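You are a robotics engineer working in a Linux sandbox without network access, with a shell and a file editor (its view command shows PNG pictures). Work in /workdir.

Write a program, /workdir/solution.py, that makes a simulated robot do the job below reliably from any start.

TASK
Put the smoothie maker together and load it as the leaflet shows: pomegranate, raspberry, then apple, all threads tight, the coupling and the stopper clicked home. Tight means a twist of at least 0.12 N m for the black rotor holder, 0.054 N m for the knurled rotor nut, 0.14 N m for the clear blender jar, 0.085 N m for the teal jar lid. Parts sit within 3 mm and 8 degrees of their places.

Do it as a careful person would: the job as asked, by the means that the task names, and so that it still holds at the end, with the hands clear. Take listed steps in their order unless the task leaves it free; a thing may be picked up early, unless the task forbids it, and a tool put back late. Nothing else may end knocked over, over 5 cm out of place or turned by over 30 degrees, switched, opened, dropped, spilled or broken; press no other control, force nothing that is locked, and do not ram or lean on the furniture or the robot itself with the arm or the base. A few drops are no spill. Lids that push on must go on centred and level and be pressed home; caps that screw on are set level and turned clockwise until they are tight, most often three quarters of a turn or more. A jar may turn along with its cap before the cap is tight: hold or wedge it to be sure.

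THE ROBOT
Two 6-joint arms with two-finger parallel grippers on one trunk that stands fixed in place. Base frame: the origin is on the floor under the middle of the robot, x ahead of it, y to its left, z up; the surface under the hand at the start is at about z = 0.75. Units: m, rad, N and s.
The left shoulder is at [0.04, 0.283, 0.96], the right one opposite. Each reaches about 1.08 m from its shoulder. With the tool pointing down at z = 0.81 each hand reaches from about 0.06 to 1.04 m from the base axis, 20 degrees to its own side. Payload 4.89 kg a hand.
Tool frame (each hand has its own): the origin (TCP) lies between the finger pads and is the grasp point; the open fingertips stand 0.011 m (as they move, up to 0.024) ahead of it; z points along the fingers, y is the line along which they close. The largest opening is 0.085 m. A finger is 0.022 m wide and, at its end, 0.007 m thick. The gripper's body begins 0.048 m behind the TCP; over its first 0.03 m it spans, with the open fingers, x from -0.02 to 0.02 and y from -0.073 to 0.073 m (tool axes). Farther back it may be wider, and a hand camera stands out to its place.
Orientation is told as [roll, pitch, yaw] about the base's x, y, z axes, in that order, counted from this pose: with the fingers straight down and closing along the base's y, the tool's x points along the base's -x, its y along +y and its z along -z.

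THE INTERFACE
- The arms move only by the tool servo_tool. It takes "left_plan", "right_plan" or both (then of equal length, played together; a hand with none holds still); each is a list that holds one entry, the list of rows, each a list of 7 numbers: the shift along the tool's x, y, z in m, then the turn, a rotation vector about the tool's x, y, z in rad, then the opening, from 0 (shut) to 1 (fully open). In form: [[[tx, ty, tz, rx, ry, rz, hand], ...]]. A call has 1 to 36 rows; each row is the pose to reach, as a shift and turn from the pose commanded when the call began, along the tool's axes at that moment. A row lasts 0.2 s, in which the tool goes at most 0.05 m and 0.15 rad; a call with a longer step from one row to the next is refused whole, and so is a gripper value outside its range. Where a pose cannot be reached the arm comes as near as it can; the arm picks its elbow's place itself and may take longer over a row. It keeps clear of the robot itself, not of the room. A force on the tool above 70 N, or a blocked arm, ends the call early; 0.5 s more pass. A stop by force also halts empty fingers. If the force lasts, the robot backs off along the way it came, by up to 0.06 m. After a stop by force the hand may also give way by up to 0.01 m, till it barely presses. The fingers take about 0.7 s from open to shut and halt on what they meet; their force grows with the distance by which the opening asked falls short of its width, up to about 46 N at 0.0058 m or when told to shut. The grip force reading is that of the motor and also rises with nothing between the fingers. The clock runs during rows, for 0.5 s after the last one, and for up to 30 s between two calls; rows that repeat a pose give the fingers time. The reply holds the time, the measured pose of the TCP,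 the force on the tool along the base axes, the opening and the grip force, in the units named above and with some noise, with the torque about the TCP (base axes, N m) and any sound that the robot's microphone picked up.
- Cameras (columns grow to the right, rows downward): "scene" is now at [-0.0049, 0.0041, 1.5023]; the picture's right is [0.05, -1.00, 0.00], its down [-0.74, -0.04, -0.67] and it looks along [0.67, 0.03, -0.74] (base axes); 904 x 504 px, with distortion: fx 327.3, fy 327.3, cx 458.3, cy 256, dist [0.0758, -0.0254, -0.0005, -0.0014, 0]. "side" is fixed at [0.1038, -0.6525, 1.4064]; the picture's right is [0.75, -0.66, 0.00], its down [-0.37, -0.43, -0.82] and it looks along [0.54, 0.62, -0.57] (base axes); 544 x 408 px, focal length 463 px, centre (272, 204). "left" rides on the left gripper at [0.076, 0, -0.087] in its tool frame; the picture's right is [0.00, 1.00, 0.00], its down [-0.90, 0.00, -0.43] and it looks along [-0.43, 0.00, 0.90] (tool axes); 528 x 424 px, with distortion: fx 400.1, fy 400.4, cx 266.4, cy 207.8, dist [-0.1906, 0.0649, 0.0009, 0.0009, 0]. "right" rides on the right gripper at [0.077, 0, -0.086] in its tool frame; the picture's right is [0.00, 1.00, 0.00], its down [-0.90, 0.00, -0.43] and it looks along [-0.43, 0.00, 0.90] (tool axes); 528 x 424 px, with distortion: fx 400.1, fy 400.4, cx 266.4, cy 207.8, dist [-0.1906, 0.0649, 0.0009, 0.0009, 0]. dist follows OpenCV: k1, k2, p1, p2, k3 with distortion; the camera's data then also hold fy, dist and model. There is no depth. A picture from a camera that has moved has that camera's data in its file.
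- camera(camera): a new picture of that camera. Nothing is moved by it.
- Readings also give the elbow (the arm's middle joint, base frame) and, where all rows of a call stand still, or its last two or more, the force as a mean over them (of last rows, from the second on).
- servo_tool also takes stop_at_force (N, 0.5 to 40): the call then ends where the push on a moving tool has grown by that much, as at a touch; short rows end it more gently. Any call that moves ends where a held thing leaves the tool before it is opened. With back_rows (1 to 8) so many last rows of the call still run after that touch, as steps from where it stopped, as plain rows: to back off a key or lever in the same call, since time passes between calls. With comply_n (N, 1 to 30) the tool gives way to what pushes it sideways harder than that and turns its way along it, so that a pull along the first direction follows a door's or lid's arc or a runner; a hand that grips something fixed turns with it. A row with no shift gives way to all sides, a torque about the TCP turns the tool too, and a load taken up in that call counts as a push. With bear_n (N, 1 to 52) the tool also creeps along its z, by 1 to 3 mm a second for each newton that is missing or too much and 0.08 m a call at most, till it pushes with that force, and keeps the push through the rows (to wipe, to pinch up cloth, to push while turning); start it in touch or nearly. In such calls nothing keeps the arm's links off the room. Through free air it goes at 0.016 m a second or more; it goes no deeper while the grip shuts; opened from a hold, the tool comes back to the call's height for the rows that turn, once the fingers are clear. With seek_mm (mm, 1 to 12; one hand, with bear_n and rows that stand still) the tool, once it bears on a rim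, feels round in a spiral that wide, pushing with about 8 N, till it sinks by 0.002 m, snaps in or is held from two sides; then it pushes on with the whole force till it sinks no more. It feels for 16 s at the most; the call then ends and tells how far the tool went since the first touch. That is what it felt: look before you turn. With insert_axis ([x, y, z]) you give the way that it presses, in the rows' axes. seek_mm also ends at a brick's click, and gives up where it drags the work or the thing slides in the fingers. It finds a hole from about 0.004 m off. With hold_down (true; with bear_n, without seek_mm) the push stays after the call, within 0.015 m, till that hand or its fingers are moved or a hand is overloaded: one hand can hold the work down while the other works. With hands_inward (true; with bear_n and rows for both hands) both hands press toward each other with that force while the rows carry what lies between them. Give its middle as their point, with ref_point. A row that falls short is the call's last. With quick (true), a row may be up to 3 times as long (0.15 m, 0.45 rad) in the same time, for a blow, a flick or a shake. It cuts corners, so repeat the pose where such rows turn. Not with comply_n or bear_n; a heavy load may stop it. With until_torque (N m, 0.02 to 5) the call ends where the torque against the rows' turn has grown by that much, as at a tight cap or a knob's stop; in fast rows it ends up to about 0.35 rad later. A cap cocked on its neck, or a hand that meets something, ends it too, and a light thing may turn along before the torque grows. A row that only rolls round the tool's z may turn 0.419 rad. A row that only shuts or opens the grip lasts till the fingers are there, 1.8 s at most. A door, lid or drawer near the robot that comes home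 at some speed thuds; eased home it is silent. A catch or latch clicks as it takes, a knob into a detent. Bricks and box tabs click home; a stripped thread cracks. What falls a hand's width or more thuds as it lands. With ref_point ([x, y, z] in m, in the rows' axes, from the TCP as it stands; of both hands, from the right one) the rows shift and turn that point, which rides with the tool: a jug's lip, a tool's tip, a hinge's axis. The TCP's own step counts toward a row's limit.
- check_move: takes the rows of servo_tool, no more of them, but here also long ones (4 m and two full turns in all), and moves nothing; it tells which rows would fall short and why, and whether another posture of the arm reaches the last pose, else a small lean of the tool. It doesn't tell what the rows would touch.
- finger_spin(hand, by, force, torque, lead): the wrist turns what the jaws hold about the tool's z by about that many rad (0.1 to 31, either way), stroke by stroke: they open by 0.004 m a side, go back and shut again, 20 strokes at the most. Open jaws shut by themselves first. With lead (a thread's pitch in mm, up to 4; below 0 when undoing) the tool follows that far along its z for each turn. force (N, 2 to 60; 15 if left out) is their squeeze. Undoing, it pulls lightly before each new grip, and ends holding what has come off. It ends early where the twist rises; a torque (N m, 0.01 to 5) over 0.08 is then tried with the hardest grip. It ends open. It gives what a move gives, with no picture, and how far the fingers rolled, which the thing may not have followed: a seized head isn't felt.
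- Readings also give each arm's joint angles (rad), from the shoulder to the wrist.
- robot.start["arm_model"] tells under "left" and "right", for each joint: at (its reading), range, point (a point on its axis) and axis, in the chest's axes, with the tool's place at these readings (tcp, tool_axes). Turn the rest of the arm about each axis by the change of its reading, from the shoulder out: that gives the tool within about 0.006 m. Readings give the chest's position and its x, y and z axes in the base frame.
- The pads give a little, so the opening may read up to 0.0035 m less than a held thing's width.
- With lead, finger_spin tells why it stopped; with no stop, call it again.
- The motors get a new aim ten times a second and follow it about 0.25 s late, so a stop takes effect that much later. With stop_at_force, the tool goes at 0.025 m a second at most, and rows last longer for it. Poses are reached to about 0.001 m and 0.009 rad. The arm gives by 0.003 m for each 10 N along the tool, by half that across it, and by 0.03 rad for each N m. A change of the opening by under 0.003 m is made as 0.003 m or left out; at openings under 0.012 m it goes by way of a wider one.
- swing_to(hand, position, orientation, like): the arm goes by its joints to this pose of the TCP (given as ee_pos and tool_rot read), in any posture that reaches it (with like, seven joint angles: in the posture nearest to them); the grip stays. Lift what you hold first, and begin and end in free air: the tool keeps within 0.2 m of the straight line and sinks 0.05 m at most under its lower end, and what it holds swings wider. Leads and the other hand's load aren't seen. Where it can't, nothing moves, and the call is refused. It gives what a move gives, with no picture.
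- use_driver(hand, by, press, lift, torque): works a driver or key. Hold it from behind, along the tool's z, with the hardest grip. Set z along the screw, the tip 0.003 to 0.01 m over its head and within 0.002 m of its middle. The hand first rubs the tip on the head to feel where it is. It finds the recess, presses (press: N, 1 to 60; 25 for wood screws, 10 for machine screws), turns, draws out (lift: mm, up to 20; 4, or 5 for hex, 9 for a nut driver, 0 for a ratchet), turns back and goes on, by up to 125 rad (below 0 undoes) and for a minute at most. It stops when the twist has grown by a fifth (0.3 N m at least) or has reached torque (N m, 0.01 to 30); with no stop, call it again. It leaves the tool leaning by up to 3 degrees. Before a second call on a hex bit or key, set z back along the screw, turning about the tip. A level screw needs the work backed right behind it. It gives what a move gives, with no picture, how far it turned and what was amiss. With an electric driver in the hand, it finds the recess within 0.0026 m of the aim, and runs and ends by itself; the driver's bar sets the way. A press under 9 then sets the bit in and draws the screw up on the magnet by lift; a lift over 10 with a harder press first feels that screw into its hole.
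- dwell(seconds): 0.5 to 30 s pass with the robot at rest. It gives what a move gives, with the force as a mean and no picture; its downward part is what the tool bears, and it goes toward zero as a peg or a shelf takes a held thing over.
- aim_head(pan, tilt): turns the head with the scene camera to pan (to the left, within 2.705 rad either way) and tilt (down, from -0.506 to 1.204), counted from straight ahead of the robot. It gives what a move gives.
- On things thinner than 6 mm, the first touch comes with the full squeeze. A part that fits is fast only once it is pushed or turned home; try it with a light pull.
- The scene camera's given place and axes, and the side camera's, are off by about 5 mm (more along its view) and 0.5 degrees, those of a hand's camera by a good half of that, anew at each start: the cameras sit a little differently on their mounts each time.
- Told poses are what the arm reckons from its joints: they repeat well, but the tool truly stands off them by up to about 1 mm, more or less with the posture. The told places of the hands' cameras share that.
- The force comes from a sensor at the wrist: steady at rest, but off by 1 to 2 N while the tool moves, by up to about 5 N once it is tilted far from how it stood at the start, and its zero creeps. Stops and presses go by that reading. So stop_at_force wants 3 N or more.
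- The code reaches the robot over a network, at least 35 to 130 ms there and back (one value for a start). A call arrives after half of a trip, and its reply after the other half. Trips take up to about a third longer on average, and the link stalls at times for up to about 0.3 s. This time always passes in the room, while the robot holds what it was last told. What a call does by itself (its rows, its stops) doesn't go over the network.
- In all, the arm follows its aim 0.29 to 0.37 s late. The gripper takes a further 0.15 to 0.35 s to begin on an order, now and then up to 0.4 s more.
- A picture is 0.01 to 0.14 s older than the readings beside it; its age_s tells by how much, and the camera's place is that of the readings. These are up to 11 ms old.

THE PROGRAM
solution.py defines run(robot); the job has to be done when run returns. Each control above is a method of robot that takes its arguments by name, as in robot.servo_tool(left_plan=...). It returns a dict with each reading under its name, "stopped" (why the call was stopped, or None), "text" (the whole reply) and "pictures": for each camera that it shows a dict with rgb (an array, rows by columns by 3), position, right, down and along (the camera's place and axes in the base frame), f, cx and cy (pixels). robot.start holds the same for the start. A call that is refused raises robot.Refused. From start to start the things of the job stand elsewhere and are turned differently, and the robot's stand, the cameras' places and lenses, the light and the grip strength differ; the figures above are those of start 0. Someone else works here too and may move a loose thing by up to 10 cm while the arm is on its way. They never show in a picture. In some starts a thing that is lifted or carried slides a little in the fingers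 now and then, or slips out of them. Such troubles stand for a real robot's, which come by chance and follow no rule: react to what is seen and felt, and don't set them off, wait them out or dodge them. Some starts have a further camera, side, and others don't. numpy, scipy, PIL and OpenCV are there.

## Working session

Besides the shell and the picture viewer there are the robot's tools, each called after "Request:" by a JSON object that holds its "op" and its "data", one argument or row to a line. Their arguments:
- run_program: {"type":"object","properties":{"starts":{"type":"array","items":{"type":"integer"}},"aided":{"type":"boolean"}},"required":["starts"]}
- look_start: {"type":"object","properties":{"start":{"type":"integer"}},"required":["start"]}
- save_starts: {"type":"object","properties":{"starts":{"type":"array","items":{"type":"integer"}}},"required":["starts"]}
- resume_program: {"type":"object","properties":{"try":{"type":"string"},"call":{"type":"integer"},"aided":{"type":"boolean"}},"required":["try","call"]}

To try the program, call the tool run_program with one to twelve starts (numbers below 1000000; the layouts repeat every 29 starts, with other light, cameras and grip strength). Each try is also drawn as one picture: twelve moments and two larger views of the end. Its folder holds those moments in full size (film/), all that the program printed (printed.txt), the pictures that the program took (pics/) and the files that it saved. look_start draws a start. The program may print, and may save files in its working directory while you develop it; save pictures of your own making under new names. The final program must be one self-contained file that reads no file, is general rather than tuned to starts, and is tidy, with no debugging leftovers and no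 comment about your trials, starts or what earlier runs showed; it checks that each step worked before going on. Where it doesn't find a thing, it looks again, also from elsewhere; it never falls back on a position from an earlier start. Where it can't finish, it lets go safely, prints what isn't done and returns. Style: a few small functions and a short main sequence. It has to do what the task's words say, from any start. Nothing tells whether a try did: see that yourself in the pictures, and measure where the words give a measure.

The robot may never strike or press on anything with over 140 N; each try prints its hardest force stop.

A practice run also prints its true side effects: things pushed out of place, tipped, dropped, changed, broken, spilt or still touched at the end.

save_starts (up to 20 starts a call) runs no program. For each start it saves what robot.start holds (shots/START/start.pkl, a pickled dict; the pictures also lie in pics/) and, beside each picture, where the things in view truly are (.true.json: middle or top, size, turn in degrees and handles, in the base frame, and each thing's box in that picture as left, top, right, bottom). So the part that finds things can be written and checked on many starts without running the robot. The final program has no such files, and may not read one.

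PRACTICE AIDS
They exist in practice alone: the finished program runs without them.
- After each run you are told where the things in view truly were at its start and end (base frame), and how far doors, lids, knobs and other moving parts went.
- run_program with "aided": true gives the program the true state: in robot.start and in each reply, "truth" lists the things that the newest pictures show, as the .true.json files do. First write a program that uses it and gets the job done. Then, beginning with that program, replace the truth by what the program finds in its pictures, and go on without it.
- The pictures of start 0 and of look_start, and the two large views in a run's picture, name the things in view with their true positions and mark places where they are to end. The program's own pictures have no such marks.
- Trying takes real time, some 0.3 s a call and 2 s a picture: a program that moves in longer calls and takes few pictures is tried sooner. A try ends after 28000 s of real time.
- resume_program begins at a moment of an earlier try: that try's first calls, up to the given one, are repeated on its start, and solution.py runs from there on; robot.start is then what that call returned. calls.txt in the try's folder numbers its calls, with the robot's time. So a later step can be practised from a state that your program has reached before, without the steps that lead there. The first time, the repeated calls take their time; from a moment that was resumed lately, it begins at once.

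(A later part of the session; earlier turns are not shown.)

View /tmp/ring333.png

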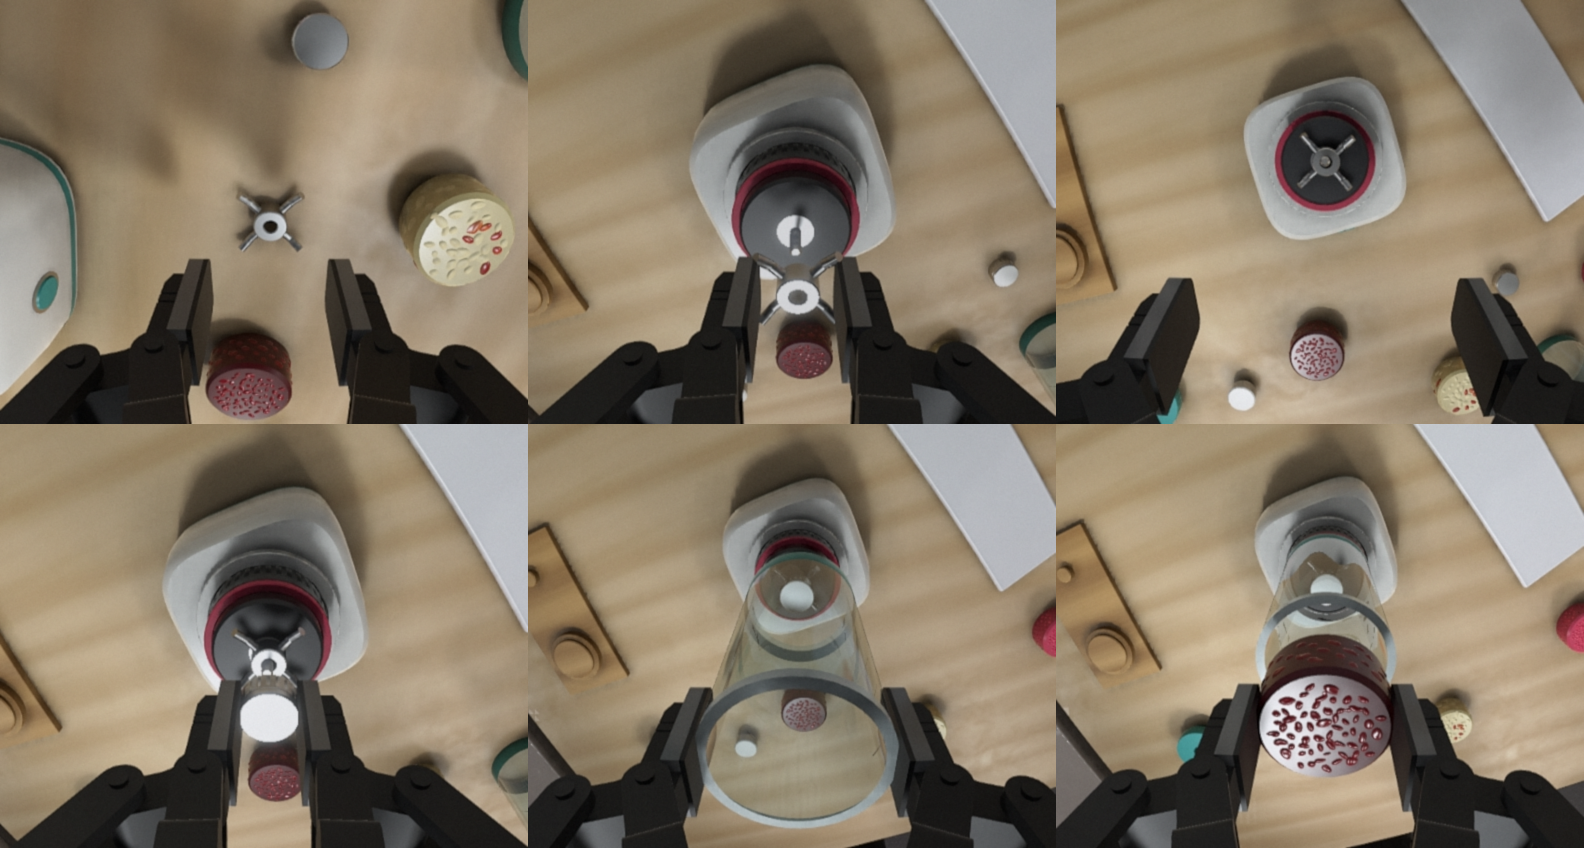

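View /tmp/ends097.png

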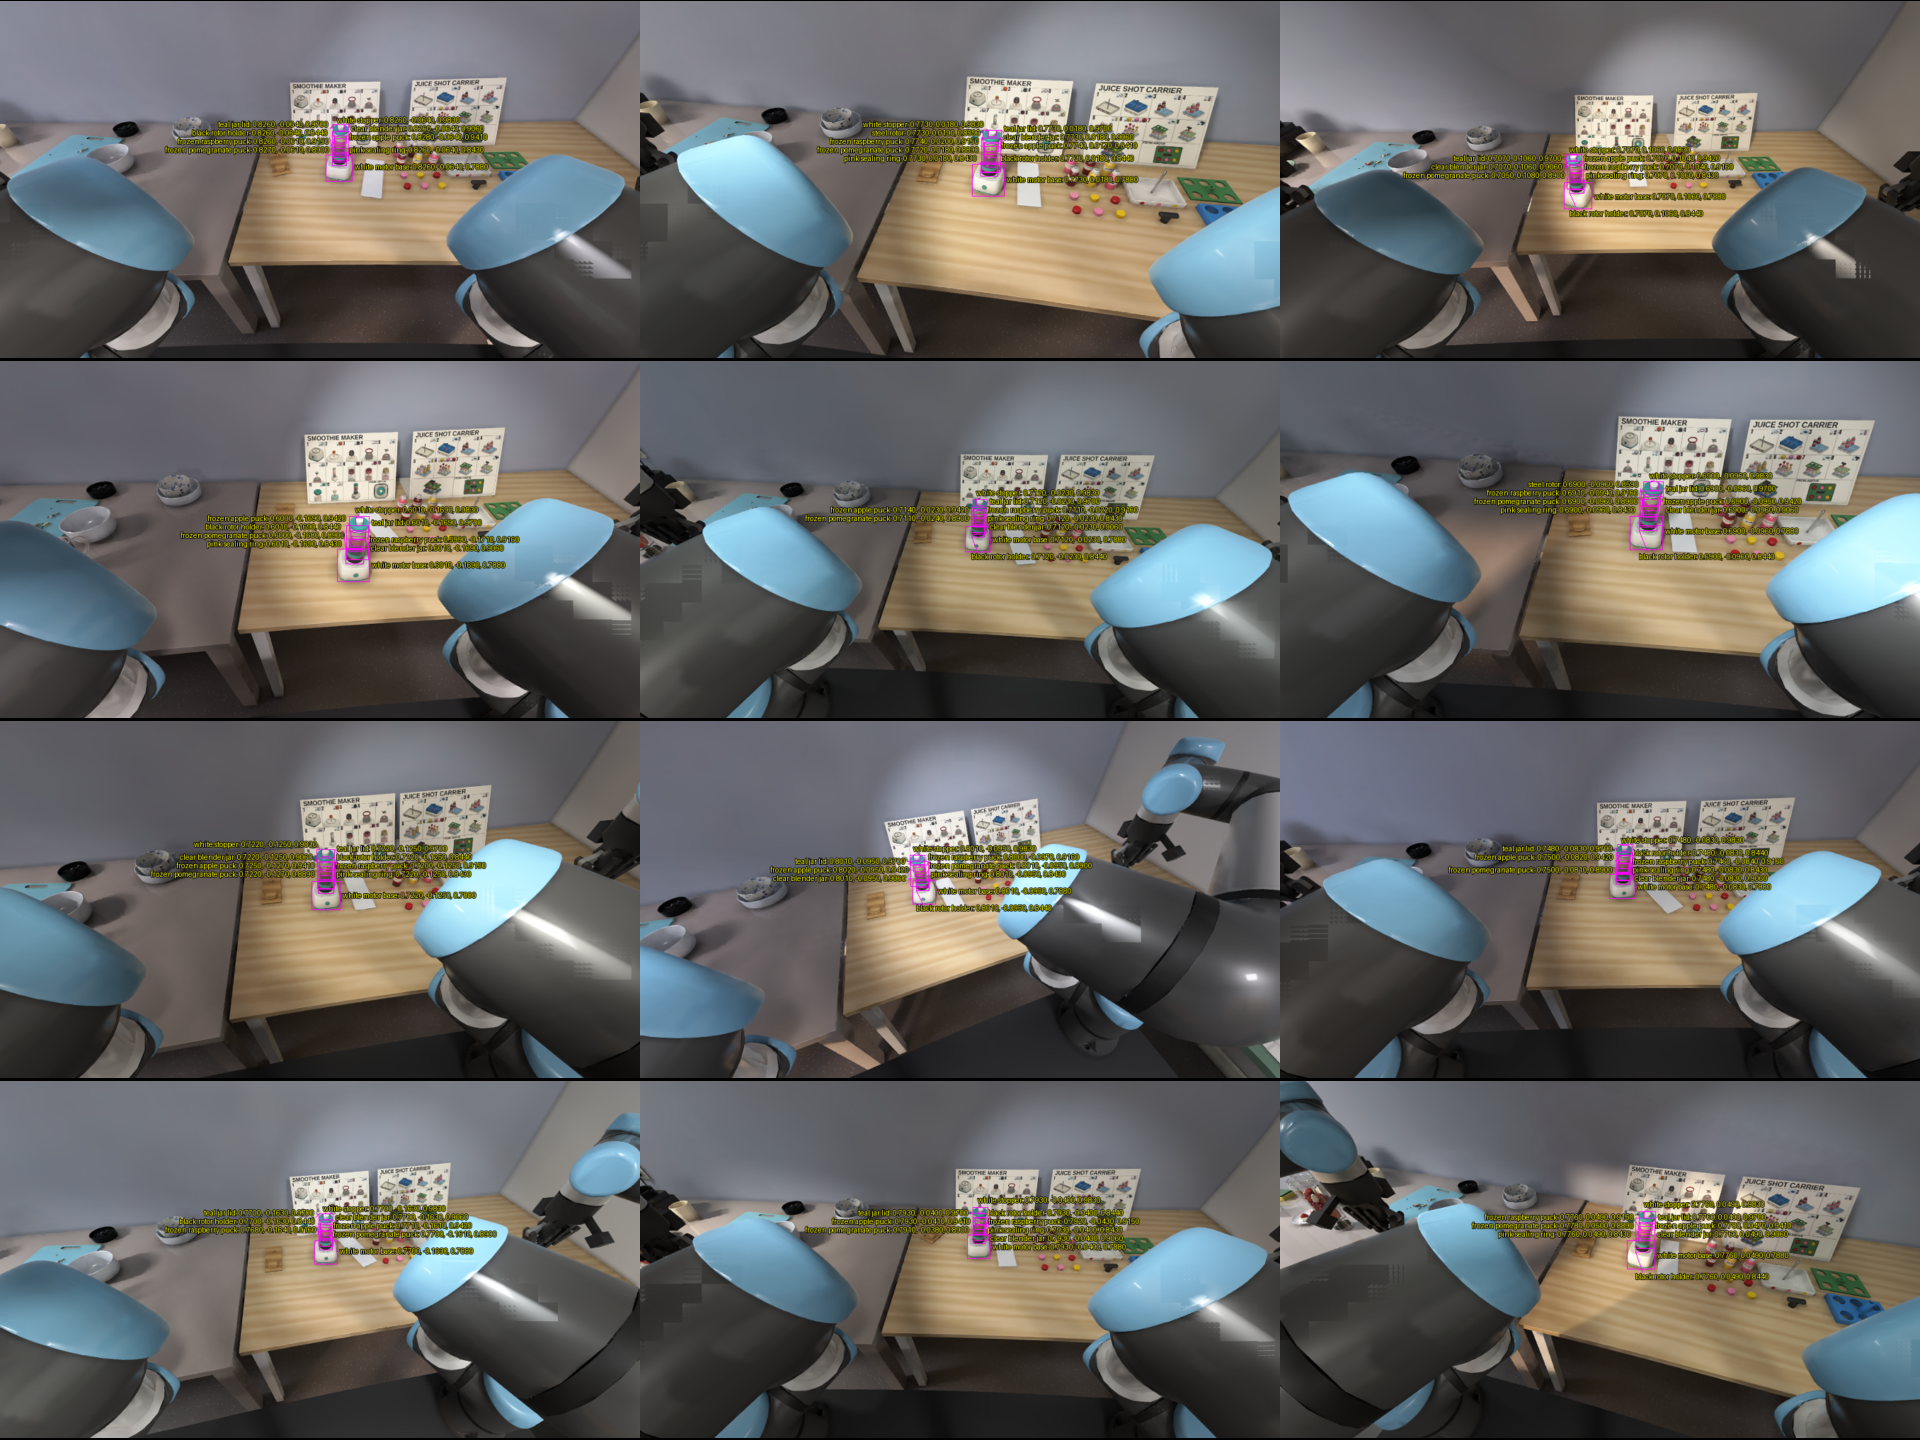

